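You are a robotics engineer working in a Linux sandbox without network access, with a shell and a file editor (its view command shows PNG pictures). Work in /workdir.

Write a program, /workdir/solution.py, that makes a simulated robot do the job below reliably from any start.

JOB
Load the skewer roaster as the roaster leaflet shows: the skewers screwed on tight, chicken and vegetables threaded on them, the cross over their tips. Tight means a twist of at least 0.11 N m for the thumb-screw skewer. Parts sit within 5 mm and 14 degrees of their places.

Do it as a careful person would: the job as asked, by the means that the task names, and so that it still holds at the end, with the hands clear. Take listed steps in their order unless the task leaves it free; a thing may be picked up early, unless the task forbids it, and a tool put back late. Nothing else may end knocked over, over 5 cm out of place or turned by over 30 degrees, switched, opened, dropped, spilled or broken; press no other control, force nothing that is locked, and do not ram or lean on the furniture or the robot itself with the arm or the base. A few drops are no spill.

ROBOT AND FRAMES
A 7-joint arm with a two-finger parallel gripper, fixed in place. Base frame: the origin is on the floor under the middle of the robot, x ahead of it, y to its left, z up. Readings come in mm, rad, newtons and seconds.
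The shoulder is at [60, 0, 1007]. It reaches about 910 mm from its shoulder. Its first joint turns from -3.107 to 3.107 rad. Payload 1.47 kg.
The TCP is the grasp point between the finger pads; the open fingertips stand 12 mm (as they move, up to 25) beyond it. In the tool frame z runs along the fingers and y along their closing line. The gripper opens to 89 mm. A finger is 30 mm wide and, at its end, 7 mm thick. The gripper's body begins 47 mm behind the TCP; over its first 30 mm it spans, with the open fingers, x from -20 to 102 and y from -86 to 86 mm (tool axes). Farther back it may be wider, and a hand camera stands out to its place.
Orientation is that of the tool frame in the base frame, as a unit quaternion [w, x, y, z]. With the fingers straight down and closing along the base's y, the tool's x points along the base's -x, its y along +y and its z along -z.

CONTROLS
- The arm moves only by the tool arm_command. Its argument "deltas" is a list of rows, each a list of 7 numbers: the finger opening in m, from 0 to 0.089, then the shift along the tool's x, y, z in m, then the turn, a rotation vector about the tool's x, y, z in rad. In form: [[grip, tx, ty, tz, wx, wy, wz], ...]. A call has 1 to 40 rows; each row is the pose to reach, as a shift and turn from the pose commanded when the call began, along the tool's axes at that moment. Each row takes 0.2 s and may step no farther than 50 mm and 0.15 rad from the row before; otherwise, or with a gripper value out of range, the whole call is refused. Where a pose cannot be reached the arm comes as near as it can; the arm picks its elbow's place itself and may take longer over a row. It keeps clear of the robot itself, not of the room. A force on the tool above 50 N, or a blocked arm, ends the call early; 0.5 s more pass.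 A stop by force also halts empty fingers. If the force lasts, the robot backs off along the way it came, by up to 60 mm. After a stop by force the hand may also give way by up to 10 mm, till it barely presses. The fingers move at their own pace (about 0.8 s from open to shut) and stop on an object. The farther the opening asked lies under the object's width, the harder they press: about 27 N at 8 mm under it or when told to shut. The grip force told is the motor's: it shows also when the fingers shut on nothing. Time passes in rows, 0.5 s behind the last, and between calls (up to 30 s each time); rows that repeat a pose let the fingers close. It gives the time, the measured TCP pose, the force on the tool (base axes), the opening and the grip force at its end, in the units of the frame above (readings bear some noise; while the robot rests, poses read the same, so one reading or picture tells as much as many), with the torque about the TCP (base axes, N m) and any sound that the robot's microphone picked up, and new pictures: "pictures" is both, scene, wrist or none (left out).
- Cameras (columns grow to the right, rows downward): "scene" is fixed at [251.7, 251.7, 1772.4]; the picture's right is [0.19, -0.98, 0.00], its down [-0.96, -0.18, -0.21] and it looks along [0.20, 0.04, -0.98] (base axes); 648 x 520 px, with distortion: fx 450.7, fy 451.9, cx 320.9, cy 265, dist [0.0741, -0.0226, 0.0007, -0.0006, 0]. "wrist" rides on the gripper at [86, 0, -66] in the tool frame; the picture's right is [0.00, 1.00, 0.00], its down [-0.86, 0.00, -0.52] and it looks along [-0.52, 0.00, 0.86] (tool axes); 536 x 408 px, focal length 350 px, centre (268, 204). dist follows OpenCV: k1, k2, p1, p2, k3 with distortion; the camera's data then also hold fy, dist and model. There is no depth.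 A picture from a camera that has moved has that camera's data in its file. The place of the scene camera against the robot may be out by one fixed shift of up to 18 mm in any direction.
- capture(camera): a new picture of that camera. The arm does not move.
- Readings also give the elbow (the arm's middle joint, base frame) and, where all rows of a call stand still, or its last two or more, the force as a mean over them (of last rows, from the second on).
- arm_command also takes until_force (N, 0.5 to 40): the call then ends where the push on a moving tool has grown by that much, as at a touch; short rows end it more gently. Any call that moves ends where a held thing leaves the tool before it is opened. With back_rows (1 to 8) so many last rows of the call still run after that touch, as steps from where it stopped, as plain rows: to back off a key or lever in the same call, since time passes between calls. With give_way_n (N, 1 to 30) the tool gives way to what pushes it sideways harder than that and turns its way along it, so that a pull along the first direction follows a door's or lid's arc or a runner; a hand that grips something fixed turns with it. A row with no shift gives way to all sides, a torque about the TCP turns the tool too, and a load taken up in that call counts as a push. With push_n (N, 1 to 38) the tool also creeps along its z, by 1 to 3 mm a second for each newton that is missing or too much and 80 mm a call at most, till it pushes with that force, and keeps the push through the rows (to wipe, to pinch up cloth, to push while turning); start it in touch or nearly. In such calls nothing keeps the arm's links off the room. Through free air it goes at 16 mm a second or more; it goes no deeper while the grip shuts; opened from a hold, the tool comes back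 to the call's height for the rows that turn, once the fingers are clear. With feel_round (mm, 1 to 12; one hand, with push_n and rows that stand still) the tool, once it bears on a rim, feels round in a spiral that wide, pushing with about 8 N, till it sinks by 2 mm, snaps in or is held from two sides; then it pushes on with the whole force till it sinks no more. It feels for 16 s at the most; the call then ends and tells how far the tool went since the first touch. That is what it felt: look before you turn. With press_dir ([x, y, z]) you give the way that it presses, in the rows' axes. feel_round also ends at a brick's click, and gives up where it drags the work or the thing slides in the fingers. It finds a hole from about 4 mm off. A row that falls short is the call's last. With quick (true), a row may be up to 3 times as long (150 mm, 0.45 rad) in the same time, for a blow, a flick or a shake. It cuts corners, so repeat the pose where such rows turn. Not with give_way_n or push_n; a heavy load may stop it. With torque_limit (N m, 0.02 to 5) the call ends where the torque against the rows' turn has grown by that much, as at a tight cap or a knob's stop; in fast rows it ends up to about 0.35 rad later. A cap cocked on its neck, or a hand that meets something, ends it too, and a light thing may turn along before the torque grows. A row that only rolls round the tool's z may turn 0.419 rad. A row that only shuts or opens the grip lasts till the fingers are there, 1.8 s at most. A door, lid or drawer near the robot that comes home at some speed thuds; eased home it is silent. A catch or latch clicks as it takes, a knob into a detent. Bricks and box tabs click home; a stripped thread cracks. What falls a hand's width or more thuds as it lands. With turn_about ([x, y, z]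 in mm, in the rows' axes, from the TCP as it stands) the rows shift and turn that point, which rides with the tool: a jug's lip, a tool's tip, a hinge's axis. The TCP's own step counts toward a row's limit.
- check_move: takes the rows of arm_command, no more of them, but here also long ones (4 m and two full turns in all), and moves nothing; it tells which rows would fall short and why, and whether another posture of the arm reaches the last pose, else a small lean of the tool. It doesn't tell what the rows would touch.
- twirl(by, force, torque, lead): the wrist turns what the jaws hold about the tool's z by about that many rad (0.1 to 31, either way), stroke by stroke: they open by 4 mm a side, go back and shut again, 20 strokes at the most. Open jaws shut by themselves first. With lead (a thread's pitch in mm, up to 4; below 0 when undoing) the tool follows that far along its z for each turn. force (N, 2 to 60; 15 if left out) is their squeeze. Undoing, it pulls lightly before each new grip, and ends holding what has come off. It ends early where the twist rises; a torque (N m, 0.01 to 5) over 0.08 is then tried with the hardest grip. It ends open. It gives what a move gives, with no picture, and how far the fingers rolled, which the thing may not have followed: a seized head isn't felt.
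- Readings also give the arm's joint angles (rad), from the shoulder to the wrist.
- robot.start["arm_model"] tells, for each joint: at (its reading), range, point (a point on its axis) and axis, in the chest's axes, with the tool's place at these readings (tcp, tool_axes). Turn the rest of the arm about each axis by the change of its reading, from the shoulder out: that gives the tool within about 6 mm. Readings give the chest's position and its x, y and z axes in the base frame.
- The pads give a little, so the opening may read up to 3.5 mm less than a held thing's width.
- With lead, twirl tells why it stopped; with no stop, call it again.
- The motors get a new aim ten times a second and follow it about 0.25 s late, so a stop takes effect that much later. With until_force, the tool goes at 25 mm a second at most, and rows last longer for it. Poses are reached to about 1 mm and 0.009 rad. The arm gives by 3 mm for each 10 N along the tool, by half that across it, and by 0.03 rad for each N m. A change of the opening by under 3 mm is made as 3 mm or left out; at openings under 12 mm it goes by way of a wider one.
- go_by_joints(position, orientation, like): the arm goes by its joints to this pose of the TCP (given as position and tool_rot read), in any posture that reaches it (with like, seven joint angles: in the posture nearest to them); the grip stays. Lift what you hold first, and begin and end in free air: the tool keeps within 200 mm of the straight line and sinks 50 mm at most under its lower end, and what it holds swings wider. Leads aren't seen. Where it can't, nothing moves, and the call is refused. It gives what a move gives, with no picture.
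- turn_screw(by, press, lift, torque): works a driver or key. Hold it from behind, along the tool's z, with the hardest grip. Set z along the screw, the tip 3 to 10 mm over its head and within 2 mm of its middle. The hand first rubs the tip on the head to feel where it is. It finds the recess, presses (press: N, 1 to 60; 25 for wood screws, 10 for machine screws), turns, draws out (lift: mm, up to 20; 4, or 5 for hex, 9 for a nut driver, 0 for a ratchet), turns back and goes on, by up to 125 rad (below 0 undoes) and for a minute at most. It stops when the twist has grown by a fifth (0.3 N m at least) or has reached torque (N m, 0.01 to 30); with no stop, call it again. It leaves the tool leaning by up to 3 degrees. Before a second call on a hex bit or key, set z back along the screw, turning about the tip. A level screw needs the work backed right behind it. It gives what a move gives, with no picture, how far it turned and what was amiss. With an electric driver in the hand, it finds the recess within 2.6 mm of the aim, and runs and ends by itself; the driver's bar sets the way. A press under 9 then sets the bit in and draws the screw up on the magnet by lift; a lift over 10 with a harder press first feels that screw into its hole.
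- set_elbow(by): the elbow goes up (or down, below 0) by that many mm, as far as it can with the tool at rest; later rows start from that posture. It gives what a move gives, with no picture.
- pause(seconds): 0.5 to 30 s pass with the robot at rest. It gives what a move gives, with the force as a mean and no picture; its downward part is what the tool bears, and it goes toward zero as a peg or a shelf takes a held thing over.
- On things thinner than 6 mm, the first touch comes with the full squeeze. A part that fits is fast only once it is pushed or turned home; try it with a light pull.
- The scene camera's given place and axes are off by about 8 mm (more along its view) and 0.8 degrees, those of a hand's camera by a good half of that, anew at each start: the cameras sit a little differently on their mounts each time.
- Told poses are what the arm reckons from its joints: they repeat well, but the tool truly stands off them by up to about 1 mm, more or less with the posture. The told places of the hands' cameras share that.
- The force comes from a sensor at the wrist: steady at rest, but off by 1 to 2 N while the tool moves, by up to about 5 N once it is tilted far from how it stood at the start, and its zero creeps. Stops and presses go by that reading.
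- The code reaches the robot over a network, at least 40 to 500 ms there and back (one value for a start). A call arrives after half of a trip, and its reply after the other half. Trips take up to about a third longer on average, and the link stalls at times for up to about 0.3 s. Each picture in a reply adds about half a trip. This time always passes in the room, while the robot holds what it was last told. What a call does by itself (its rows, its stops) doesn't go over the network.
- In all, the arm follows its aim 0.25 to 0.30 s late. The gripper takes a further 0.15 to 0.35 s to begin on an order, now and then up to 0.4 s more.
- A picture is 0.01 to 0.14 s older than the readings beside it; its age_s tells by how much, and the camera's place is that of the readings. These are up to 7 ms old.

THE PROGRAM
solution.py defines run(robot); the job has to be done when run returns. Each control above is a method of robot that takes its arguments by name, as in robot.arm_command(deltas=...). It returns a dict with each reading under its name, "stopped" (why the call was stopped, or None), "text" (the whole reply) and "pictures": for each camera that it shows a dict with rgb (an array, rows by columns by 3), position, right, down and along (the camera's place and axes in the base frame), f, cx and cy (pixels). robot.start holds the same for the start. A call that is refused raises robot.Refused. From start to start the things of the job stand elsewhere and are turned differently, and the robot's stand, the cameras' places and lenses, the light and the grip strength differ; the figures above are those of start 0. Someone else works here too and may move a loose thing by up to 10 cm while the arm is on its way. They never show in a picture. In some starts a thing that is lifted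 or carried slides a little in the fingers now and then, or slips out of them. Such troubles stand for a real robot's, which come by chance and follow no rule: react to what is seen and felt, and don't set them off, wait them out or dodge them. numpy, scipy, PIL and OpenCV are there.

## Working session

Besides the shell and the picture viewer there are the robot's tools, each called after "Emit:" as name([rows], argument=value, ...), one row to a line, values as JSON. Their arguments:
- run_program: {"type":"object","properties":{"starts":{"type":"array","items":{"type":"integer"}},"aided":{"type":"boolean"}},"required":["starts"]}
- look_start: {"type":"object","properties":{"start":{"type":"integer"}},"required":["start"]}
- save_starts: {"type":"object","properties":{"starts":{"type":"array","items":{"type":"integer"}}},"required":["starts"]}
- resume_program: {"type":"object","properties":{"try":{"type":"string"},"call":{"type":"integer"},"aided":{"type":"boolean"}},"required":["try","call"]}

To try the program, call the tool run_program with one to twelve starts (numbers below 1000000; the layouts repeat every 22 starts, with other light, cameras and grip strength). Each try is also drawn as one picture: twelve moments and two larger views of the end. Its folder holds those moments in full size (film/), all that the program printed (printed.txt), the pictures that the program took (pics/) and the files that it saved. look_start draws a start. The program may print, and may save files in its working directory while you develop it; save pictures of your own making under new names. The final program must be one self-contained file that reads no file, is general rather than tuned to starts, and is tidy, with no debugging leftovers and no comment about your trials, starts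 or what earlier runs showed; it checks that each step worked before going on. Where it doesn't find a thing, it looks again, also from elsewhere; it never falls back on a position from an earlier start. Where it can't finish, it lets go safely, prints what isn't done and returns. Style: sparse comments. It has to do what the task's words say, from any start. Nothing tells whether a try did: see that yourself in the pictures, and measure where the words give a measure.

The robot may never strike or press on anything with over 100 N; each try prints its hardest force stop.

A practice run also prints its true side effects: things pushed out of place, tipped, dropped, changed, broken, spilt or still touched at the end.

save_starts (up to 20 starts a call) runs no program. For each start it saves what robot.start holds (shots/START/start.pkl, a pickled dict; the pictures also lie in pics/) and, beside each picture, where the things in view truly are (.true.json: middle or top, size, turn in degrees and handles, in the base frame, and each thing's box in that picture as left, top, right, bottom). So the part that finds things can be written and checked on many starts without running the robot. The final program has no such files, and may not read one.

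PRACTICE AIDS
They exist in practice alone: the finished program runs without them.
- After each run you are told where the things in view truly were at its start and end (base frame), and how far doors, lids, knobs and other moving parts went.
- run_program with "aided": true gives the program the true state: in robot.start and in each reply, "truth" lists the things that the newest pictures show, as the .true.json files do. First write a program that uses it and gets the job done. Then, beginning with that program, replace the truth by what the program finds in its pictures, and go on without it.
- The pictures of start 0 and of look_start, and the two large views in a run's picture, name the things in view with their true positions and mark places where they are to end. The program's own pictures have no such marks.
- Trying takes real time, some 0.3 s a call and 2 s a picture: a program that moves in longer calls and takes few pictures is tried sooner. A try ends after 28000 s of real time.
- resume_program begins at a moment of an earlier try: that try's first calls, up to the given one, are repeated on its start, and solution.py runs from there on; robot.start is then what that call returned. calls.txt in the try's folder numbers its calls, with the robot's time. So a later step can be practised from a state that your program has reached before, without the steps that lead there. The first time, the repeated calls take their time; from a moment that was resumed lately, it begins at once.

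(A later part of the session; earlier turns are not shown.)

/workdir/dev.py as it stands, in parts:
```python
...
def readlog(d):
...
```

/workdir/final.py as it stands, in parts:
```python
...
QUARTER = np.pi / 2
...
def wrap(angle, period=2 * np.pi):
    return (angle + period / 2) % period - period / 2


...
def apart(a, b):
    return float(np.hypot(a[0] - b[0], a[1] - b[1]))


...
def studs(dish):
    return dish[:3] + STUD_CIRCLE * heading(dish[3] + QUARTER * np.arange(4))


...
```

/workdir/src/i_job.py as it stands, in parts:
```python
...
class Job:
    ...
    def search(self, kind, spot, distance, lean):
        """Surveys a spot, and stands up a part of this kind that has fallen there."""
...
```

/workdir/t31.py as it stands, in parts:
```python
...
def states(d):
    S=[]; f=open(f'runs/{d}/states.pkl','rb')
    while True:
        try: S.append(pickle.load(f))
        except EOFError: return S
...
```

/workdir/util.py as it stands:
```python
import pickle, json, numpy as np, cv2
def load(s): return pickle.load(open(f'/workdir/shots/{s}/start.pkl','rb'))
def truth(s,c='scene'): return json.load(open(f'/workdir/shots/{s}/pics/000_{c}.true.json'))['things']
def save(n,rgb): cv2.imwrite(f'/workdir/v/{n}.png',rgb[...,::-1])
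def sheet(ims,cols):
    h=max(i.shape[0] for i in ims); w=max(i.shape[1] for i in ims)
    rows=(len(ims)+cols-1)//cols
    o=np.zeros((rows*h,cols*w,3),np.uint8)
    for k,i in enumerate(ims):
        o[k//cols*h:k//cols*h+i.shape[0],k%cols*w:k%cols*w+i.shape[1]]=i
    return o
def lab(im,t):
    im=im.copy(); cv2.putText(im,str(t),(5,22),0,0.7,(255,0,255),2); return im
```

Emit:
run_program(starts=[100,101,102,103,104,105,106,107,108,109,110,111])

```text
start 100: the program ran to its end; ended at 1740 s after 719 calls; force stops 0; side effects: none; picture: runs/028_start100/film.png
truly, at the start (base frame, mm): spiced chicken chunk middle [197.0, 404.0, 758.0], turned -77.0 degrees; spiced chicken chunk middle [509.0, 651.0, 754.0], turned -136.0 degrees; red pepper chunk middle [430.0, 668.0, 748.0], turned 78.0 degrees; spiced chicken chunk middle [263.0, 621.0, 754.0], turned -27.0 degrees; spiced chicken chunk middle [350.0, 455.0, 758.0], turned 19.0 degrees; courgette round middle [351.0, 352.0, 752.0], turned -26.0 degrees; spiced chicken chunk middle [207.0, 566.0, 754.0], turned 154.0 degrees; spiced chicken chunk middle [299.0, 406.0, 758.0], turned 44.0 degrees; courgette round middle [301.0, 303.0, 752.0], turned -6.0 degrees; spiced chicken chunk middle [128.0, 467.0, 754.0], turned -147.0 degrees; spiced chicken chunk middle [249.0, 358.0, 758.0], turned 69.0 degrees; red pepper chunk middle [402.0, 400.0, 752.0], turned 14.0 degrees; top cross middle [717.0, 143.0, 761.0], turned -39.0 degrees; thumb-screw skewer middle [569.0, 40.0, 800.0], turned -39.0 degrees; thumb-screw skewer middle [646.0, -23.0, 800.0], turned -39.0 degrees; thumb-screw skewer middle [612.0, 93.0, 800.0], turned -39.0 degrees
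truly, at the end (base frame, mm): spiced chicken chunk middle [504.0, 208.0, 783.0], turned -137.0 degrees; spiced chicken chunk middle [504.0, 209.0, 827.0], turned -139.0 degrees; red pepper chunk middle [505.0, 208.0, 805.0], turned 39.0 degrees; spiced chicken chunk middle [506.0, 322.0, 827.0], turned -45.0 degrees; spiced chicken chunk middle [562.0, 265.0, 783.0], turned 51.0 degrees; courgette round middle [563.0, 264.0, 805.0], turned -19.0 degrees; spiced chicken chunk middle [563.0, 265.0, 827.0], turned 136.0 degrees; spiced chicken chunk middle [507.0, 322.0, 783.0], turned 46.0 degrees; courgette round middle [449.0, 266.0, 805.0], turned -21.0 degrees; spiced chicken chunk middle [449.0, 267.0, 827.0], turned 133.0 degrees; spiced chicken chunk middle [448.0, 266.0, 783.0], turned 41.0 degrees; red pepper chunk middle [507.0, 323.0, 805.0], turned -46.0 degrees; top cross middle [506.0, 265.0, 858.0], turned -47.0 degrees; thumb-screw skewer middle [449.0, 266.0, 807.0], turned 136.0 degrees; thumb-screw skewer middle [505.0, 209.0, 807.0], turned 123.0 degrees; thumb-screw skewer middle [507.0, 322.0, 807.0], turned 138.0 degrees
The roaster is loaded.

start 101: the program ran to its end; ended at 1297 s after 465 calls; force stops 0; side effects: none; picture: runs/028_start101/film.png
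truly, at the start (base frame, mm): spiced chicken chunk middle [263.0, 614.0, 754.0], turned 71.0 degrees; spiced chicken chunk middle [440.0, 575.0, 754.0], turned -127.0 degrees; red pepper chunk middle [362.0, 672.0, 748.0], turned -84.0 degrees; spiced chicken chunk middle [132.0, 398.0, 758.0], turned -104.0 degrees; spiced chicken chunk middle [327.0, 441.0, 758.0], turned 91.0 degrees; courgette round middle [317.0, 338.0, 752.0], turned -25.0 degrees; spiced chicken chunk middle [307.0, 561.0, 758.0], turned 29.0 degrees; spiced chicken chunk middle [264.0, 391.0, 758.0], turned 45.0 degrees; courgette round middle [267.0, 288.0, 752.0], turned -5.0 degrees; spiced chicken chunk middle [122.0, 485.0, 754.0], turned -179.0 degrees; spiced chicken chunk middle [196.0, 344.0, 758.0], turned 43.0 degrees; red pepper chunk middle [366.0, 387.0, 752.0], turned 15.0 degrees; top cross middle [659.0, 117.0, 761.0], turned -167.0 degrees; thumb-screw skewer middle [525.0, 8.0, 800.0], turned -46.0 degrees; thumb-screw skewer middle [594.0, -64.0, 800.0], turned -46.0 degrees; thumb-screw skewer middle [574.0, 55.0, 800.0], turned -46.0 degrees
truly, at the end (base frame, mm): spiced chicken chunk middle [415.0, 232.0, 827.0], turned 43.0 degrees; spiced chicken chunk middle [471.0, 288.0, 827.0], turned 134.0 degrees; red pepper chunk middle [471.0, 176.0, 805.0], turned -139.0 degrees; spiced chicken chunk middle [470.0, 175.0, 783.0], turned -119.0 degrees; spiced chicken chunk middle [471.0, 288.0, 783.0], turned 44.0 degrees; courgette round middle [528.0, 232.0, 805.0], turned -35.0 degrees; spiced chicken chunk middle [528.0, 232.0, 827.0], turned 48.0 degrees; spiced chicken chunk middle [528.0, 232.0, 783.0], turned 48.0 degrees; courgette round middle [415.0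, 232.0, 805.0], turned -10.0 degrees; spiced chicken chunk middle [471.0, 175.0, 827.0], turned 133.0 degrees; spiced chicken chunk middle [414.0, 232.0, 783.0], turned 47.0 degrees; red pepper chunk middle [472.0, 289.0, 805.0], turned 44.0 degrees; top cross middle [471.0, 232.0, 858.0], turned -136.0 degrees; thumb-screw skewer middle [414.0, 232.0, 807.0], turned 136.0 degrees; thumb-screw skewer middle [470.0, 175.0, 807.0], turned 123.0 degrees; thumb-screw skewer middle [471.0, 288.0, 807.0], turned 132.0 degrees
The roaster is loaded.

start 102: the program ran to its end; ended at 1576 s after 615 calls; force stops 0; side effects: none; picture: runs/028_start102/film.png
truly, at the start (base frame, mm): spiced chicken chunk middle [553.0, 165.0, 758.0], turned -90.0 degrees; spiced chicken chunk middle [702.0, 100.0, 754.0], turned 65.0 degrees; red pepper chunk middle [553.0, 15.0, 752.0], turned -90.0 degrees; spiced chicken chunk middle [493.0, 252.0, 754.0], turned 84.0 degrees; spiced chicken chunk middle [515.0, 81.0, 758.0], turned -102.0 degrees; courgette round middle [413.0, 15.0, 752.0], turned -70.0 degrees; spiced chicken chunk middle [420.0, 247.0, 754.0], turned -175.0 degrees; spiced chicken chunk middle [413.0, 90.0, 758.0], turned 0.0 degrees; courgette round middle [343.0, 15.0, 752.0], turned -50.0 degrees; spiced chicken chunk middle [442.0, 151.0, 758.0], turned 25.0 degrees; spiced chicken chunk middle [325.0, 89.0, 758.0], turned -82.0 degrees; red pepper chunk middle [483.0, 15.0, 752.0], turned -30.0 degrees; top cross middle [498.0, -419.0, 761.0], turned -94.0 degrees; thumb-screw skewer middle [329.0, -356.0, 800.0], turned -94.0 degrees; thumb-screw skewer middle [322.0, -456.0, 800.0], turned -94.0 degrees; thumb-screw skewer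 middle [397.0, -361.0, 800.0], turned -94.0 degrees
truly, at the end (base frame, mm): spiced chicken chunk middle [486.0, -130.0, 827.0], turned -89.0 degrees; spiced chicken chunk middle [486.0, -210.0, 827.0], turned 2.0 degrees; red pepper chunk middle [406.0, -210.0, 805.0], turned -87.0 degrees; spiced chicken chunk middle [407.0, -210.0, 827.0], turned 89.0 degrees; spiced chicken chunk middle [486.0, -129.0, 783.0], turned -89.0 degrees; courgette round middle [406.0, -130.0, 805.0], turned -59.0 degrees; spiced chicken chunk middle [406.0, -130.0, 827.0], turned -176.0 degrees; spiced chicken chunk middle [406.0, -209.0, 783.0], turned -85.0 degrees; courgette round middle [486.0, -209.0, 805.0], turned -55.0 degrees; spiced chicken chunk middle [486.0, -209.0, 783.0], turned -3.0 degrees; spiced chicken chunk middle [406.0, -130.0, 783.0], turned -89.0 degrees; red pepper chunk middle [485.0, -130.0, 805.0], turned 1.0 degrees; top cross middle [445.0, -170.0, 858.0], turned -90.0 degrees; thumb-screw skewer middle [406.0, -130.0, 807.0], turned 83.0 degrees; thumb-screw skewer middle [406.0, -210.0, 807.0], turned 76.0 degrees; thumb-screw skewer middle [486.0, -130.0, 807.0], turned 79.0 degrees
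The roaster is loaded.

start 103: the program ran to its end; ended at 1185 s after 447 calls; force stops 0; side effects: none; picture: runs/028_start103/film.png
truly, at the start (base frame, mm): spiced chicken chunk middle [553.0, 115.0, 758.0], turned -90.0 degrees; spiced chicken chunk middle [662.0, 69.0, 754.0], turned -143.0 degrees; red pepper chunk middle [553.0, -35.0, 752.0], turned -90.0 degrees; spiced chicken chunk middle [483.0, 115.0, 758.0], turned -65.0 degrees; spiced chicken chunk middle [483.0, 40.0, 758.0], turned -25.0 degrees; courgette round middle [415.0, -24.0, 752.0], turned 86.0 degrees; spiced chicken chunk middle [412.0, 203.0, 754.0], turned 52.0 degrees; spiced chicken chunk middle [413.0, 40.0, 758.0], turned 0.0 degrees; courgette round middle [343.0, -35.0, 752.0], turned -50.0 degrees; spiced chicken chunk middle [424.0, 128.0, 758.0], turned -8.0 degrees; spiced chicken chunk middle [341.0, 51.0, 758.0], turned -69.0 degrees; red pepper chunk middle [496.0, -57.0, 752.0], turned 166.0 degrees; top cross middle [497.0, -486.0, 761.0], turned -95.0 degrees; thumb-screw skewer middle [330.0, -420.0, 800.0], turned -95.0 degrees; thumb-screw skewer middle [320.0, -520.0, 800.0], turned -95.0 degrees; thumb-screw skewer middle [397.0, -426.0, 800.0], turned -95.0 degrees
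truly, at the end (base frame, mm): spiced chicken chunk middle [488.0, -177.0, 827.0], turned -90.0 degrees; spiced chicken chunk middle [409.0, -258.0, 827.0], turned -180.0 degrees; red pepper chunk middle [409.0, -258.0, 805.0], turned -89.0 degrees; spiced chicken chunk middle [488.0, -257.0, 783.0], turned -86.0 degrees; spiced chicken chunk middle [408.0, -179.0, 783.0], turned 0.0 degrees; courgette round middle [408.0, -179.0, 805.0], turned 43.0 degrees; spiced chicken chunk middle [489.0, -257.0, 827.0], turned 4.0 degrees; spiced chicken chunk middle [488.0, -177.0, 783.0], turned 5.0 degrees; courgette round middle [488.0, -257.0, 805.0], turned -63.0 degrees; spiced chicken chunk middle [408.0, -178.0, 827.0], turned 2.0 degrees; spiced chicken chunk middle [409.0, -258.0, 783.0], turned -88.0 degrees; red pepper chunk middle [488.0, -178.0, 805.0], turned -178.0 degrees; top cross middle [449.0, -218.0, 858.0], turned -90.0 degrees; thumb-screw skewer middle [408.0, -178.0, 807.0], turned 84.0 degrees; thumb-screw skewer middle [408.0, -258.0, 807.0], turned 61.0 degrees; thumb-screw skewer middle [488.0, -177.0, 807.0], turned 72.0 degrees
The roaster is loaded.

start 104: the program ran to its end; ended at 1268 s after 460 calls; force stops 0; side effects: none; picture: runs/028_start104/film.png
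truly, at the start (base frame, mm): spiced chicken chunk middle [238.0, 539.0, 758.0], turned 122.0 degrees; spiced chicken chunk middle [381.0, 601.0, 754.0], turned 162.0 degrees; red pepper chunk middle [381.0, 470.0, 752.0], turned -42.0 degrees; spiced chicken chunk middle [247.0, 674.0, 754.0], turned -138.0 degrees; spiced chicken chunk middle [279.0, 469.0, 758.0], turned 23.0 degrees; courgette round middle [288.0, 367.0, 752.0], turned -22.0 degrees; spiced chicken chunk middle [119.0, 537.0, 754.0], turned 45.0 degrees; spiced chicken chunk middle [232.0, 417.0, 758.0], turned 48.0 degrees; courgette round middle [241.0, 315.0, 752.0], turned -2.0 degrees; spiced chicken chunk middle [172.0, 590.0, 754.0], turned 21.0 degrees; spiced chicken chunk middle [185.0, 365.0, 758.0], turned 73.0 degrees; red pepper chunk middle [334.0, 418.0, 752.0], turned 18.0 degrees; top cross middle [648.0, 116.0, 761.0], turned -45.0 degrees; thumb-screw skewer middle [490.0, 29.0, 800.0], turned -45.0 degrees; thumb-screw skewer middle [561.0, -41.0, 800.0], turned -45.0 degrees; thumb-screw skewer middle [538.0, 77.0, 800.0], turned -45.0 degrees
truly, at the end (base frame, mm): spiced chicken chunk middle [494.0, 267.0, 827.0], turned 137.0 degrees; spiced chicken chunk middle [436.0, 210.0, 783.0], turned 131.0 degrees; red pepper chunk middle [435.0, 210.0, 805.0], turned -46.0 degrees; spiced chicken chunk middle [436.0, 211.0, 827.0], turned -136.0 degrees; spiced chicken chunk middle [380.0, 267.0, 783.0], turned 45.0 degrees; courgette round middle [493.0, 265.0, 805.0], turned -10.0 degrees; spiced chicken chunk middle [380.0, 268.0, 827.0], turned 49.0 degrees; spiced chicken chunk middle [493.0, 266.0, 783.0], turned 52.0 degrees; courgette round middle [380.0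, 268.0, 805.0], turned 17.0 degrees; spiced chicken chunk middle [437.0, 324.0, 827.0], turned -46.0 degrees; spiced chicken chunk middle [436.0, 324.0, 783.0], turned 40.0 degrees; red pepper chunk middle [437.0, 324.0, 805.0], turned 47.0 degrees; top cross middle [437.0, 267.0, 858.0], turned -45.0 degrees; thumb-screw skewer middle [380.0, 267.0, 807.0], turned 138.0 degrees; thumb-screw skewer middle [436.0, 210.0, 807.0], turned 127.0 degrees; thumb-screw skewer middle [437.0, 323.0, 807.0], turned 118.0 degrees
The roaster is loaded.

start 105: the program ran to its end; ended at 1399 s after 563 calls; force stops 0; side effects: none; picture: runs/028_start105/film.png
truly, at the start (base frame, mm): spiced chicken chunk middle [166.0, 590.0, 754.0], turned -46.0 degrees; spiced chicken chunk middle [382.0, 629.0, 754.0], turned 112.0 degrees; red pepper chunk middle [346.0, 506.0, 752.0], turned 56.0 degrees; spiced chicken chunk middle [273.0, 607.0, 758.0], turned -178.0 degrees; spiced chicken chunk middle [278.0, 476.0, 758.0], turned 20.0 degrees; courgette round middle [303.0, 361.0, 752.0], turned -50.0 degrees; spiced chicken chunk middle [196.0, 479.0, 758.0], turned 133.0 degrees; spiced chicken chunk middle [250.0, 403.0, 758.0], turned -85.0 degrees; courgette round middle [220.0, 308.0, 752.0], turned -140.0 degrees; spiced chicken chunk middle [41.0, 465.0, 754.0], turned -123.0 degrees; spiced chicken chunk middle [179.0, 377.0, 758.0], turned 70.0 degrees; red pepper chunk middle [346.0, 426.0, 752.0], turned 46.0 degrees; top cross middle [656.0, 97.0, 761.0], turned 145.0 degrees; thumb-screw skewer middle [490.0, 33.0, 800.0], turned -42.0 degrees; thumb-screw skewer middle [564.0, -33.0, 800.0], turned -42.0 degrees; thumb-screw skewer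 middle [535.0, 84.0, 800.0], turned -42.0 degrees
truly, at the end (base frame, mm): spiced chicken chunk middle [436.0, 322.0, 827.0], turned -46.0 degrees; spiced chicken chunk middle [378.0, 266.0, 827.0], turned 44.0 degrees; red pepper chunk middle [436.0, 210.0, 805.0], turned -45.0 degrees; spiced chicken chunk middle [493.0, 266.0, 827.0], turned 131.0 degrees; spiced chicken chunk middle [380.0, 266.0, 783.0], turned 43.0 degrees; courgette round middle [492.0, 265.0, 805.0], turned -101.0 degrees; spiced chicken chunk middle [435.0, 210.0, 783.0], turned 133.0 degrees; spiced chicken chunk middle [493.0, 265.0, 783.0], turned -138.0 degrees; courgette round middle [380.0, 266.0, 805.0], turned -177.0 degrees; spiced chicken chunk middle [436.0, 209.0, 827.0], turned -135.0 degrees; spiced chicken chunk middle [436.0, 323.0, 783.0], turned 50.0 degrees; red pepper chunk middle [436.0, 322.0, 805.0], turned 46.0 degrees; top cross middle [435.0, 265.0, 858.0], turned 135.0 degrees; thumb-screw skewer middle [379.0, 266.0, 807.0], turned 140.0 degrees; thumb-screw skewer middle [435.0, 209.0, 807.0], turned 130.0 degrees; thumb-screw skewer middle [436.0, 323.0, 807.0], turned 135.0 degrees
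The roaster is loaded.

start 106: the program ran to its end; ended at 1366 s after 465 calls; force stops 0; side effects: none; picture: runs/028_start106/film.png
truly, at the start (base frame, mm): spiced chicken chunk middle [507.0, 204.0, 754.0], turned 7.0 degrees; spiced chicken chunk middle [658.0, 147.0, 754.0], turned -43.0 degrees; red pepper chunk middle [553.0, -35.0, 752.0], turned -90.0 degrees; spiced chicken chunk middle [561.0, 124.0, 758.0], turned -114.0 degrees; spiced chicken chunk middle [483.0, 40.0, 758.0], turned -25.0 degrees; courgette round middle [413.0, -35.0, 752.0], turned -70.0 degrees; spiced chicken chunk middle [401.0, 109.0, 758.0], turned -174.0 degrees; spiced chicken chunk middle [413.0, 40.0, 758.0], turned 0.0 degrees; courgette round middle [343.0, -35.0, 752.0], turned -50.0 degrees; spiced chicken chunk middle [491.0, 138.0, 758.0], turned 58.0 degrees; spiced chicken chunk middle [343.0, 40.0, 758.0], turned 25.0 degrees; red pepper chunk middle [483.0, -35.0, 752.0], turned -30.0 degrees; top cross middle [496.0, -467.0, 761.0], turned -92.0 degrees; thumb-screw skewer middle [325.0, -412.0, 800.0], turned -92.0 degrees; thumb-screw skewer middle [322.0, -511.0, 800.0], turned -92.0 degrees; thumb-screw skewer middle [393.0, -414.0, 800.0], turned -92.0 degrees
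truly, at the end (base frame, mm): spiced chicken chunk middle [408.0, -260.0, 827.0], turned 2.0 degrees; spiced chicken chunk middle [488.0, -260.0, 827.0], turned -179.0 degrees; red pepper chunk middle [408.0, -259.0, 805.0], turned 175.0 degrees; spiced chicken chunk middle [488.0, -180.0, 827.0], turned -90.0 degrees; spiced chicken chunk middle [408.0, -179.0, 783.0], turned 1.0 degrees; courgette round middle [408.0, -180.0, 805.0], turned -117.0 degrees; spiced chicken chunk middle [488.0, -260.0, 783.0], turned -174.0 degrees; spiced chicken chunk middle [488.0, -179.0, 783.0], turned 5.0 degrees; courgette round middle [489.0, -260.0, 805.0], turned -65.0 degrees; spiced chicken chunk middle [409.0, -179.0, 827.0], turned 0.0 degrees; spiced chicken chunk middle [408.0, -259.0, 783.0], turned -21.0 degrees; red pepper chunk middle [489.0, -180.0, 805.0], turned 1.0 degrees; top cross middle [448.0, -219.0, 858.0], turned -90.0 degrees; thumb-screw skewer middle [408.0, -179.0, 807.0], turned 85.0 degrees; thumb-screw skewer middle [408.0, -259.0, 807.0], turned 74.0 degrees; thumb-screw skewer middle [488.0, -179.0, 807.0], turned 73.0 degrees
The roaster is loaded.

start 107: the program ran to its end; ended at 1409 s after 454 calls; force stops 0; side effects: none; picture: runs/028_start107/film.png
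truly, at the start (base frame, mm): spiced chicken chunk middle [202.0, 585.0, 758.0], turned 152.0 degrees; spiced chicken chunk middle [363.0, 631.0, 758.0], turned -5.0 degrees; red pepper chunk middle [416.0, 578.0, 752.0], turned -45.0 degrees; spiced chicken chunk middle [272.0, 641.0, 758.0], turned 40.0 degrees; spiced chicken chunk middle [313.0, 582.0, 758.0], turned 20.0 degrees; courgette round middle [317.0, 479.0, 752.0], turned -25.0 degrees; spiced chicken chunk middle [226.0, 727.0, 754.0], turned -64.0 degrees; spiced chicken chunk middle [248.0, 523.0, 758.0], turned -9.0 degrees; courgette round middle [261.0, 422.0, 752.0], turned 94.0 degrees; spiced chicken chunk middle [88.0, 577.0, 754.0], turned -29.0 degrees; spiced chicken chunk middle [208.0, 468.0, 758.0], turned -167.0 degrees; red pepper chunk middle [366.0, 529.0, 752.0], turned 15.0 degrees; top cross middle [677.0, 252.0, 761.0], turned -44.0 degrees; thumb-screw skewer middle [521.0, 161.0, 800.0], turned -44.0 degrees; thumb-screw skewer middle [594.0, 92.0, 800.0], turned -44.0 degrees; thumb-screw skewer middle [568.0, 210.0, 800.0], turned -44.0 degrees
truly, at the end (base frame, mm): spiced chicken chunk middle [529.0, 372.0, 827.0], turned 132.0 degrees; spiced chicken chunk middle [416.0, 374.0, 783.0], turned -45.0 degrees; red pepper chunk middle [472.0, 316.0, 805.0], turned -42.0 degrees; spiced chicken chunk middle [473.0, 430.0, 827.0], turned 46.0 degrees; spiced chicken chunk middle [473.0, 430.0, 783.0], turned 44.0 degrees; courgette round middle [529.0, 372.0, 805.0], turned -87.0 degrees; spiced chicken chunk middle [472.0, 317.0, 827.0], turned -134.0 degrees; spiced chicken chunk middle [528.0, 373.0, 783.0], turned -43.0 degrees; courgette round middle [416.0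, 374.0, 805.0], turned 97.0 degrees; spiced chicken chunk middle [416.0, 373.0, 827.0], turned -47.0 degrees; spiced chicken chunk middle [472.0, 317.0, 783.0], turned 132.0 degrees; red pepper chunk middle [472.0, 430.0, 805.0], turned 43.0 degrees; top cross middle [472.0, 372.0, 858.0], turned -45.0 degrees; thumb-screw skewer middle [415.0, 373.0, 807.0], turned 135.0 degrees; thumb-screw skewer middle [471.0, 316.0, 807.0], turned 116.0 degrees; thumb-screw skewer middle [472.0, 429.0, 807.0], turned 131.0 degrees
The roaster is loaded.

start 108: the program ran to its end; ended at 1375 s after 501 calls; force stops 0; side effects: none; picture: runs/028_start108/film.png
truly, at the start (base frame, mm): spiced chicken chunk middle [219.0, 594.0, 758.0], turned 178.0 degrees; spiced chicken chunk middle [292.0, 561.0, 758.0], turned -5.0 degrees; red pepper chunk middle [345.0, 508.0, 752.0], turned -45.0 degrees; spiced chicken chunk middle [299.0, 645.0, 754.0], turned -143.0 degrees; spiced chicken chunk middle [268.0, 491.0, 758.0], turned -118.0 degrees; courgette round middle [246.0, 409.0, 752.0], turned -25.0 degrees; spiced chicken chunk middle [82.0, 455.0, 758.0], turned -148.0 degrees; spiced chicken chunk middle [193.0, 462.0, 758.0], turned 45.0 degrees; courgette round middle [210.0, 351.0, 752.0], turned 55.0 degrees; spiced chicken chunk middle [111.0, 599.0, 754.0], turned 107.0 degrees; spiced chicken chunk middle [144.0, 412.0, 758.0], turned 70.0 degrees; red pepper chunk middle [322.0, 447.0, 752.0], turned 118.0 degrees; top cross middle [615.0, 157.0, 761.0], turned -42.0 degrees; thumb-screw skewer middle [463.0, 61.0, 800.0], turned -42.0 degrees; thumb-screw skewer middle [537.0, -6.0, 800.0], turned -42.0 degrees; thumb-screw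 skewer middle [508.0, 112.0, 800.0], turned -42.0 degrees
truly, at the end (base frame, mm): spiced chicken chunk middle [455.0, 302.0, 783.0], turned 132.0 degrees; spiced chicken chunk middle [399.0, 246.0, 783.0], turned -42.0 degrees; red pepper chunk middle [399.0, 247.0, 805.0], turned -135.0 degrees; spiced chicken chunk middle [399.0, 247.0, 827.0], turned -138.0 degrees; spiced chicken chunk middle [398.0, 358.0, 783.0], turned -139.0 degrees; courgette round middle [343.0, 303.0, 805.0], turned -81.0 degrees; spiced chicken chunk middle [343.0, 303.0, 827.0], turned 138.0 degrees; spiced chicken chunk middle [399.0, 360.0, 827.0], turned 50.0 degrees; courgette round middle [456.0, 303.0, 805.0], turned 49.0 degrees; spiced chicken chunk middle [456.0, 302.0, 827.0], turned 46.0 degrees; spiced chicken chunk middle [342.0, 302.0, 783.0], turned 44.0 degrees; red pepper chunk middle [399.0, 359.0, 805.0], turned 134.0 degrees; top cross middle [398.0, 303.0, 858.0], turned -46.0 degrees; thumb-screw skewer middle [398.0, 359.0, 807.0], turned 138.0 degrees; thumb-screw skewer middle [455.0, 302.0, 807.0], turned 138.0 degrees; thumb-screw skewer middle [342.0, 302.0, 807.0], turned 134.0 degrees
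The roaster is loaded.

start 109: the program ran to its end; ended at 1587 s after 553 calls; force stops 0; side effects: none; picture: runs/028_start109/film.png
truly, at the start (base frame, mm): spiced chicken chunk middle [600.0, 352.0, 754.0], turned 135.0 degrees; spiced chicken chunk middle [637.0, 222.0, 754.0], turned 76.0 degrees; red pepper chunk middle [553.0, 115.0, 752.0], turned -90.0 degrees; spiced chicken chunk middle [381.0, 353.0, 754.0], turned 164.0 degrees; spiced chicken chunk middle [483.0, 190.0, 758.0], turned -25.0 degrees; courgette round middle [413.0, 115.0, 752.0], turned -70.0 degrees; spiced chicken chunk middle [486.0, 353.0, 754.0], turned -40.0 degrees; spiced chicken chunk middle [413.0, 190.0, 758.0], turned 0.0 degrees; courgette round middle [343.0, 115.0, 752.0], turned -50.0 degrees; spiced chicken chunk middle [489.0, 255.0, 758.0], turned 164.0 degrees; spiced chicken chunk middle [343.0, 190.0, 758.0], turned 25.0 degrees; red pepper chunk middle [483.0, 115.0, 752.0], turned -30.0 degrees; top cross middle [506.0, -334.0, 761.0], turned -87.0 degrees; thumb-screw skewer middle [330.0, -294.0, 800.0], turned -87.0 degrees; thumb-screw skewer middle [336.0, -394.0, 800.0], turned -87.0 degrees; thumb-screw skewer middle [398.0, -290.0, 800.0], turned -87.0 degrees
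truly, at the end (base frame, mm): spiced chicken chunk middle [486.0, -110.0, 827.0], turned 90.0 degrees; spiced chicken chunk middle [487.0, -29.0, 827.0], turned 1.0 degrees; red pepper chunk middle [406.0, -108.0, 805.0], turned -177.0 degrees; spiced chicken chunk middle [407.0, -108.0, 827.0], turned 176.0 degrees; spiced chicken chunk middle [408.0, -29.0, 783.0], turned -98.0 degrees; courgette round middle [408.0, -28.0, 805.0], turned -101.0 degrees; spiced chicken chunk middle [408.0, -28.0, 827.0], turned -89.0 degrees; spiced chicken chunk middle [488.0, -30.0, 783.0], turned 6.0 degrees; courgette round middle [486.0, -110.0, 805.0], turned -62.0 degrees; spiced chicken chunk middle [486.0, -110.0, 783.0], turned 87.0 degrees; spiced chicken chunk middle [406.0, -109.0, 783.0], turned 0.0 degrees; red pepper chunk middle [487.0, -29.0, 805.0], turned 0.0 degrees; top cross middle [447.0, -69.0, 858.0], turned -91.0 degrees; thumb-screw skewer middle [487.0, -29.0, 807.0], turned 100.0 degrees; thumb-screw skewer middle [486.0, -109.0, 807.0], turned 103.0 degrees; thumb-screw skewer middle [407.0, -28.0, 807.0], turned 94.0 degrees
The roaster is loaded.

start 110: the program ran to its end; ended at 1578 s after 689 calls; force stops 0; side effects: none; picture: runs/028_start110/film.png
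truly, at the start (base frame, mm): spiced chicken chunk middle [354.0, 585.0, 758.0], turned -64.0 degrees; spiced chicken chunk middle [513.0, 624.0, 754.0], turned -115.0 degrees; red pepper chunk middle [486.0, 508.0, 752.0], turned -45.0 degrees; spiced chicken chunk middle [199.0, 541.0, 754.0], turned 166.0 degrees; spiced chicken chunk middle [384.0, 511.0, 758.0], turned 20.0 degrees; courgette round middle [387.0, 409.0, 752.0], turned -25.0 degrees; spiced chicken chunk middle [291.0, 559.0, 758.0], turned 75.0 degrees; spiced chicken chunk middle [334.0, 462.0, 758.0], turned 45.0 degrees; courgette round middle [338.0, 359.0, 752.0], turned -5.0 degrees; spiced chicken chunk middle [232.0, 465.0, 758.0], turned 30.0 degrees; spiced chicken chunk middle [285.0, 429.0, 758.0], turned -19.0 degrees; red pepper chunk middle [453.0, 452.0, 752.0], turned 130.0 degrees; top cross middle [758.0, 157.0, 761.0], turned -41.0 degrees; thumb-screw skewer middle [608.0, 58.0, 800.0], turned -41.0 degrees; thumb-screw skewer middle [684.0, -7.0, 800.0], turned -41.0 degrees; thumb-screw skewer middle [652.0, 109.0, 800.0], turned -41.0 degrees
truly, at the end (base frame, mm): spiced chicken chunk middle [541.0, 246.0, 783.0], turned -45.0 degrees; spiced chicken chunk middle [541.0, 247.0, 827.0], turned -135.0 degrees; red pepper chunk middle [542.0, 246.0, 805.0], turned -135.0 degrees; spiced chicken chunk middle [485.0, 303.0, 827.0], turned 132.0 degrees; spiced chicken chunk middle [542.0, 360.0, 783.0], turned 46.0 degrees; courgette round middle [598.0, 302.0, 805.0], turned 4.0 degrees; spiced chicken chunk middle [598.0, 303.0, 827.0], turned 48.0 degrees; spiced chicken chunk middle [597.0, 301.0, 783.0], turned 46.0 degrees; courgette round middle [485.0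, 303.0, 805.0], turned -36.0 degrees; spiced chicken chunk middle [541.0, 360.0, 827.0], turned 44.0 degrees; spiced chicken chunk middle [485.0, 303.0, 783.0], turned 43.0 degrees; red pepper chunk middle [542.0, 359.0, 805.0], turned 134.0 degrees; top cross middle [542.0, 303.0, 858.0], turned -46.0 degrees; thumb-screw skewer middle [485.0, 303.0, 807.0], turned 138.0 degrees; thumb-screw skewer middle [541.0, 246.0, 807.0], turned 129.0 degrees; thumb-screw skewer middle [542.0, 359.0, 807.0], turned 132.0 degrees
The roaster is loaded.

start 111: the program ran to its end; ended at 1230 s after 468 calls; force stops 0; side effects: none; picture: runs/028_start111/film.png
truly, at the start (base frame, mm): spiced chicken chunk middle [553.0, 165.0, 758.0], turned -90.0 degrees; spiced chicken chunk middle [553.0, 90.0, 758.0], turned -50.0 degrees; red pepper chunk middle [717.0, 200.0, 748.0], turned -103.0 degrees; spiced chicken chunk middle [620.0, 106.0, 754.0], turned 162.0 degrees; spiced chicken chunk middle [483.0, 90.0, 758.0], turned -25.0 degrees; courgette round middle [411.0, 35.0, 752.0], turned 7.0 degrees; spiced chicken chunk middle [405.0, 245.0, 754.0], turned -81.0 degrees; spiced chicken chunk middle [413.0, 90.0, 758.0], turned 0.0 degrees; courgette round middle [323.0, 17.0, 752.0], turned 66.0 degrees; spiced chicken chunk middle [343.0, 192.0, 758.0], turned -115.0 degrees; spiced chicken chunk middle [343.0, 90.0, 758.0], turned 25.0 degrees; red pepper chunk middle [483.0, 0.0, 752.0], turned -79.0 degrees; top cross middle [506.0, -425.0, 761.0], turned -94.0 degrees; thumb-screw skewer middle [337.0, -362.0, 800.0], turned -94.0 degrees; thumb-screw skewer middle [330.0, -462.0, 800.0], turned -94.0 degrees; thumb-screw skewer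 middle [405.0, -367.0, 800.0], turned -94.0 degrees
truly, at the end (base frame, mm): spiced chicken chunk middle [406.0, -132.0, 827.0], turned -90.0 degrees; spiced chicken chunk middle [405.0, -212.0, 783.0], turned -88.0 degrees; red pepper chunk middle [405.0, -212.0, 805.0], turned -88.0 degrees; spiced chicken chunk middle [485.0, -132.0, 827.0], turned 177.0 degrees; spiced chicken chunk middle [485.0, -131.0, 783.0], turned 2.0 degrees; courgette round middle [406.0, -132.0, 805.0], turned -26.0 degrees; spiced chicken chunk middle [485.0, -212.0, 827.0], turned -86.0 degrees; spiced chicken chunk middle [485.0, -212.0, 783.0], turned -84.0 degrees; courgette round middle [485.0, -211.0, 805.0], turned 57.0 degrees; spiced chicken chunk middle [405.0, -212.0, 827.0], turned 177.0 degrees; spiced chicken chunk middle [405.0, -131.0, 783.0], turned -8.0 degrees; red pepper chunk middle [486.0, -132.0, 805.0], turned -89.0 degrees; top cross middle [445.0, -172.0, 858.0], turned -90.0 degrees; thumb-screw skewer middle [405.0, -131.0, 807.0], turned 82.0 degrees; thumb-screw skewer middle [406.0, -211.0, 807.0], turned 75.0 degrees; thumb-screw skewer middle [485.0, -131.0, 807.0], turned 77.0 degrees
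The roaster is loaded.
```

```bash
cd /workdir; cat > t42.py <<'EOF'
from dev import *
from t31 import states
import sys,re
rows=[]
for d in sys.argv[1:]:
    L=readlog(d); S=states(d); T=open(f'runs/{d}/log.txt').read().split('\n')
    for i,st in enumerate(S):
        if st[1]!='thread' or st[2][1]=='courgette': continue
        stud,kind=st[2]; layer=len(st[3]['stacks'][stud]); n0=st[0]; n1=S[i+1][0] if i+1<len(S) else len(L)-1
        lines=[t for t in T if t[:1].isdigit() and n0<int(t.split()[0])<=n1]
        if any('TROUBLE' in t for t in lines): continue
        dish=st[3]['dish']; place=studs(dish)[stud]
        hov=[int(t.split()[0]) for t in lines if 'in hand 1' in t]; dn=[t for t in lines if ' down ' in t]
        if not hov or not dn: continue
        def yaw(n,lo,hi):
            c=[t for t in L[n].get('truth') or [] if kind in t['name'] and apart(t['centre'],place)<8 and lo<t['centre'][2]<hi]
            return np.degrees(wrap(np.radians(c[0]['yaw'])-dish[3]-QUARTER/2,QUARTER)) if c else np.nan
        z=[0,783,805,827][layer]
        a=yaw(hov[-1],870,950); b=yaw(n1,z-5,z+5); low=float(re.search(r'lowest (\S+)',dn[-1]).group(1)); dz=float(re.search(r'\[(.*?)\]',dn[-1]).group(1).split()[2])
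        rows.append((layer,a,b,low,dz,any('strain' in t for t in lines),d,n0))
for layer in (1,2,3):
    R=np.array([r[:6] for r in rows if r[0]==layer],float); R=R[~np.isnan(R).any(1)]
    print(layer,len(R),'hover %.1f sd %.1f'%(R[:,1].mean(),R[:,1].std()),'change %.1f sd %.1f'%((R[:,2]-R[:,1]).mean(),(R[:,2]-R[:,1]).std()),'end max',np.abs(R[:,2]).max().round(),'drop',np.quantile(R[:,4],(0,.25,.5,.75,1)))
    if layer==1:
        for lo,hi in ((-9,2),(2,8),(8,14),(14,20),(20,99)):
            k=(R[:,4]>=lo)&(R[:,4]<hi); c=(R[:,2]-R[:,1])[k]
            if k.any(): print('   drop',lo,hi,k.sum(),'mean %.1f sd %.1f max %.0f'%(c.mean(),c.std(),np.abs(c).max()))
for r in rows:
    if abs(r[2])>9: print(np.round(r[:5],1),r[5:])
EOF
python t42.py $(cd runs; ls -d 023_* 026_* 027_*)
```

```text
1 108 hover 1.5 sd 3.3 change 0.0 sd 2.3 end max 11.0 drop [11.51 12.97 13.64 14.04 23.34]
   drop 8 14 78 mean 0.1 sd 2.3 max 7
   drop 14 20 29 mean -0.3 sd 2.2 max 6
   drop 20 99 1 mean 4.0 sd 0.0 max 4
2 54 hover -0.4 sd 2.3 change -0.1 sd 0.3 end max 5.0 drop [-1.93 -0.47 -0.21  0.16  1.15]
3 104 hover 0.1 sd 2.0 change 0.0 sd 0.7 end max 7.0 drop [-2.45 -0.05  0.22  0.47  2.62]
[ 1.   6.1  9.1 14.  14.5] (False, '023_start2', 252)
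[ 1.   7.3 10.3 13.  12.8] (False, '023_start42', 306)
[ 1.   6.  10.  13.  12.6] (False, '026_start76', 427)
[ 1.   9.  11.  13.  12.9] (False, '026_start76', 457)
[ 1.   9.  10.  14.  14.3] (False, '027_start91', 344)
```

View /workdir/runs/028_start106/film.png

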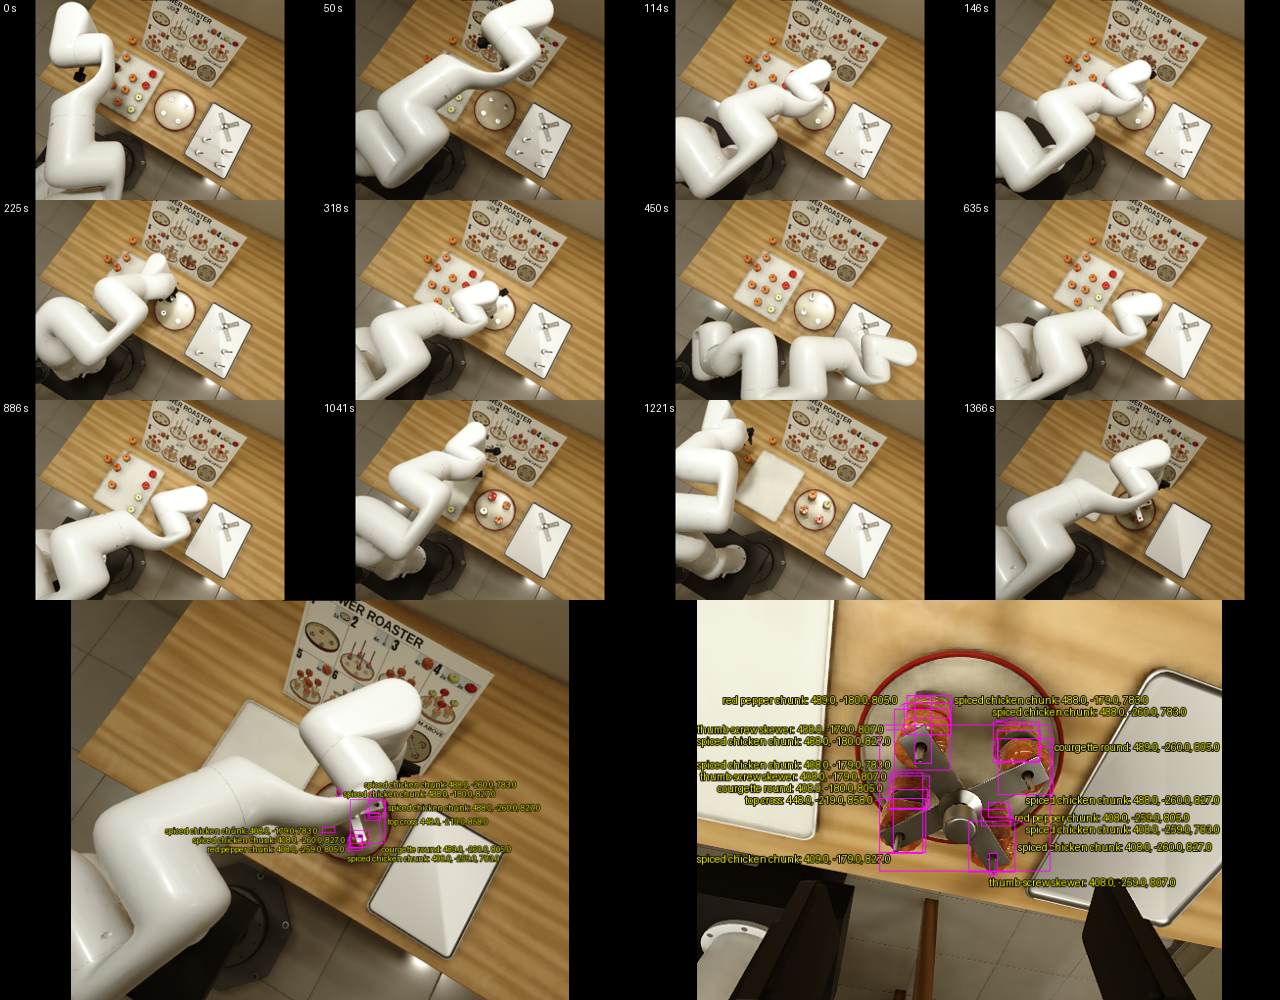

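```bash
cd /workdir; ls runs/028_start106 runs/028_start106/pics | head -12; sed -n 1,4p runs/028_start106/calls.txt | cut -c1-250; cat $(ls runs/028_start106/pics/*.json | tail -1) | cut -c1-500; cat > t43.py <<'EOF'
from dev import *
import json,sys
def pics(d):
    out=[]
    for f in sorted(glob.glob(f'runs/{d}/pics/*_wrist.png'),key=lambda f:int(f.split('/')[-1].split('_')[0])):
        out.append((f,json.load(open(f[:-4]+'.json'))))
    return out
if __name__=='__main__':
  for f,j in pics(sys.argv[1])[int(sys.argv[2]):int(sys.argv[3])]:
    j=j.get('camera',j); print(f[-14:],np.round(j['position']),np.round(j['along'],2))
EOF
python t43.py 028_start106 30 75
```

```text
runs/028_start106:
calls.txt
film
film.png
pics
printed.txt
solution.py

runs/028_start106/pics:
000_scene.json
000_scene.png
000_wrist.json
1 2.5 s arm_command
2 4.5 s go_by_joints
3 8.0 s arm_command
4 9.7 s arm_command
{"position": [577.5, -181.5, 1063.3], "right": [0.2803, -0.9599, 0.001], "down": [-0.8233, -0.2398, 0.5146], "along": [-0.4937, -0.145, -0.8575], "f": 349.6, "cx": 268.0, "cy": 204.0, "age_s": 0.025}
/180_wrist.png [ 452. -574.  952.] [-0.37  0.37 -0.86]
/184_wrist.png [ 452. -574.  907.] [-0.37  0.37 -0.86]
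/187_wrist.png [ 456. -180.  942.] [ 0.19 -0.48 -0.85]
/188_wrist.png [ 455. -180.  943.] [ 0.2  -0.48 -0.86]
/212_wrist.png [ 529. -366.  924.] [-0.27  0.73 -0.62]
/239_wrist.png [ 290. -642. 1020.] [ 0.12  0.5  -0.86]
/241_wrist.png [ 293. -643. 1021.] [ 0.11  0.51 -0.85]
/242_wrist.png [ 447. -563. 1021.] [-0.48  0.2  -0.85]
/243_wrist.png [ 365. -586.  953.] [-0.26  0.45 -0.85]
/246_wrist.png [ 367. -586.  908.] [-0.26  0.45 -0.85]
/249_wrist.png [ 383. -176.  944.] [ 0.15 -0.5  -0.86]
/250_wrist.png [ 385. -177.  943.] [ 0.15 -0.5  -0.86]
/272_wrist.png [ 352. -358.  924.] [ 0.39  0.68 -0.62]
/273_wrist.png [ 354. -358.  923.] [ 0.38  0.69 -0.62]
/305_wrist.png [498. -16. 929.] [-0.43  0.29 -0.86]
/306_wrist.png [499. -17. 928.] [-0.43  0.29 -0.85]
/307_wrist.png [485. 116. 928.] [-0.36 -0.38 -0.85]
/308_wrist.png [500.  35. 891.] [-0.52  0.03 -0.86]
/311_wrist.png [500.  36. 846.] [-0.52  0.03 -0.86]
/313_wrist.png [ 575. -178.  997.] [-0.52 -0.01 -0.85]
/321_wrist.png [ 608. -178.  993.] [-0.52 -0.   -0.86]
/322_wrist.png [556. 116. 928.] [-0.36 -0.37 -0.85]
/323_wrist.png [569. -18. 929.] [-0.43  0.29 -0.86]
/324_wrist.png [561.   4. 890.] [-0.47  0.22 -0.85]
/327_wrist.png [562.   4. 846.] [-0.47  0.22 -0.85]
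/329_wrist.png [ 496. -180.  997.] [-0.52  0.01 -0.85]
/336_wrist.png [ 529. -180.  992.] [-0.52  0.   -0.85]
/337_wrist.png [411. 118. 929.] [-0.34 -0.39 -0.86]
/338_wrist.png [431. -14. 928.] [-0.44  0.27 -0.86]
/339_wrist.png [422.  75. 890.] [-0.47 -0.21 -0.86]
/340_wrist.png [424.  75. 891.] [-0.48 -0.2  -0.86]
/343_wrist.png [423.  75. 846.] [-0.47 -0.2  -0.86]
/345_wrist.png [ 495. -261.  998.] [-0.51  0.01 -0.86]
/352_wrist.png [ 528. -261.  993.] [-0.52  0.01 -0.85]
/353_wrist.png [456. 198. 928.] [-0.28 -0.44 -0.85]
/354_wrist.png [457. 198. 930.] [-0.27 -0.43 -0.86]
/355_wrist.png [498.  72. 929.] [-0.48  0.2  -0.86]
/356_wrist.png [498.  70. 928.] [-0.48  0.2  -0.86]
/357_wrist.png [488. 118. 890.] [-0.52 -0.05 -0.86]
/360_wrist.png [488. 118. 845.] [-0.52 -0.05 -0.86]
/362_wrist.png [ 575. -260.  997.] [-0.52  0.   -0.86]
/369_wrist.png [ 608. -259.  994.] [-0.52  0.   -0.86]
/370_wrist.png [568.  26. 923.] [-0.42 -0.3  -0.85]
/371_wrist.png [ 558. -106.  922.] [-0.37  0.36 -0.86]
/372_wrist.png [558. -80. 882.] [-0.44  0.27 -0.86]
```

```bash
cd /workdir; ls; cmp solution.py final.py && echo same; wc -l solution.py; ls runs | tail -20; ls runs/028_start106 | head; cat runs/028_start106/printed.txt | tail -30
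```

```text
bak
base0.py
base1.py
cal0.py
cal1.py
dev.py
drops.pkl
drops_things.pkl
e1.py
e2.py
e3.py
e4.py
e5.py
e6.py
edit.py
exp1.py
exp_drop.py
exp_inj.py
final.py
final.sh
geo.py
harness.py
ims0.pkl
ims1.pkl
lg.sh
lint.py
lq.sh
mk.sh
o1.txt
o2.txt
pics
runs
sh.py
shots
solution.py
src
start0
t1.py
t10.py
t11.py
t12.py
t13.py
t14.py
t15.py
t16.py
t17.py
t18.py
t19.py
t2.py
t20.py
t21.py
t22.py
t23.py
t24.py
t25.py
t26.py
t27.py
t28.py
t29.py
t3.py
t30.py
t31.py
t32.py
t33.py
t34.py
t35.py
t36.py
t37.py
t38.py
t39.py
t4.py
t40.py
t41.py
t42.py
t43.py
t5.py
t6.py
t7.py
t8.py
t9.py
util.py
v
x0.pkl
same
1802 solution.py
027_start84
027_start85
027_start88
027_start89
027_start90
027_start91
027_start92
027_start93
028_start100
028_start101
028_start102
028_start103
028_start104
028_start105
028_start106
028_start107
028_start108
028_start109
028_start110
028_start111
calls.txt
film
film.png
pics
printed.txt
solution.py
The roaster is loaded.
```

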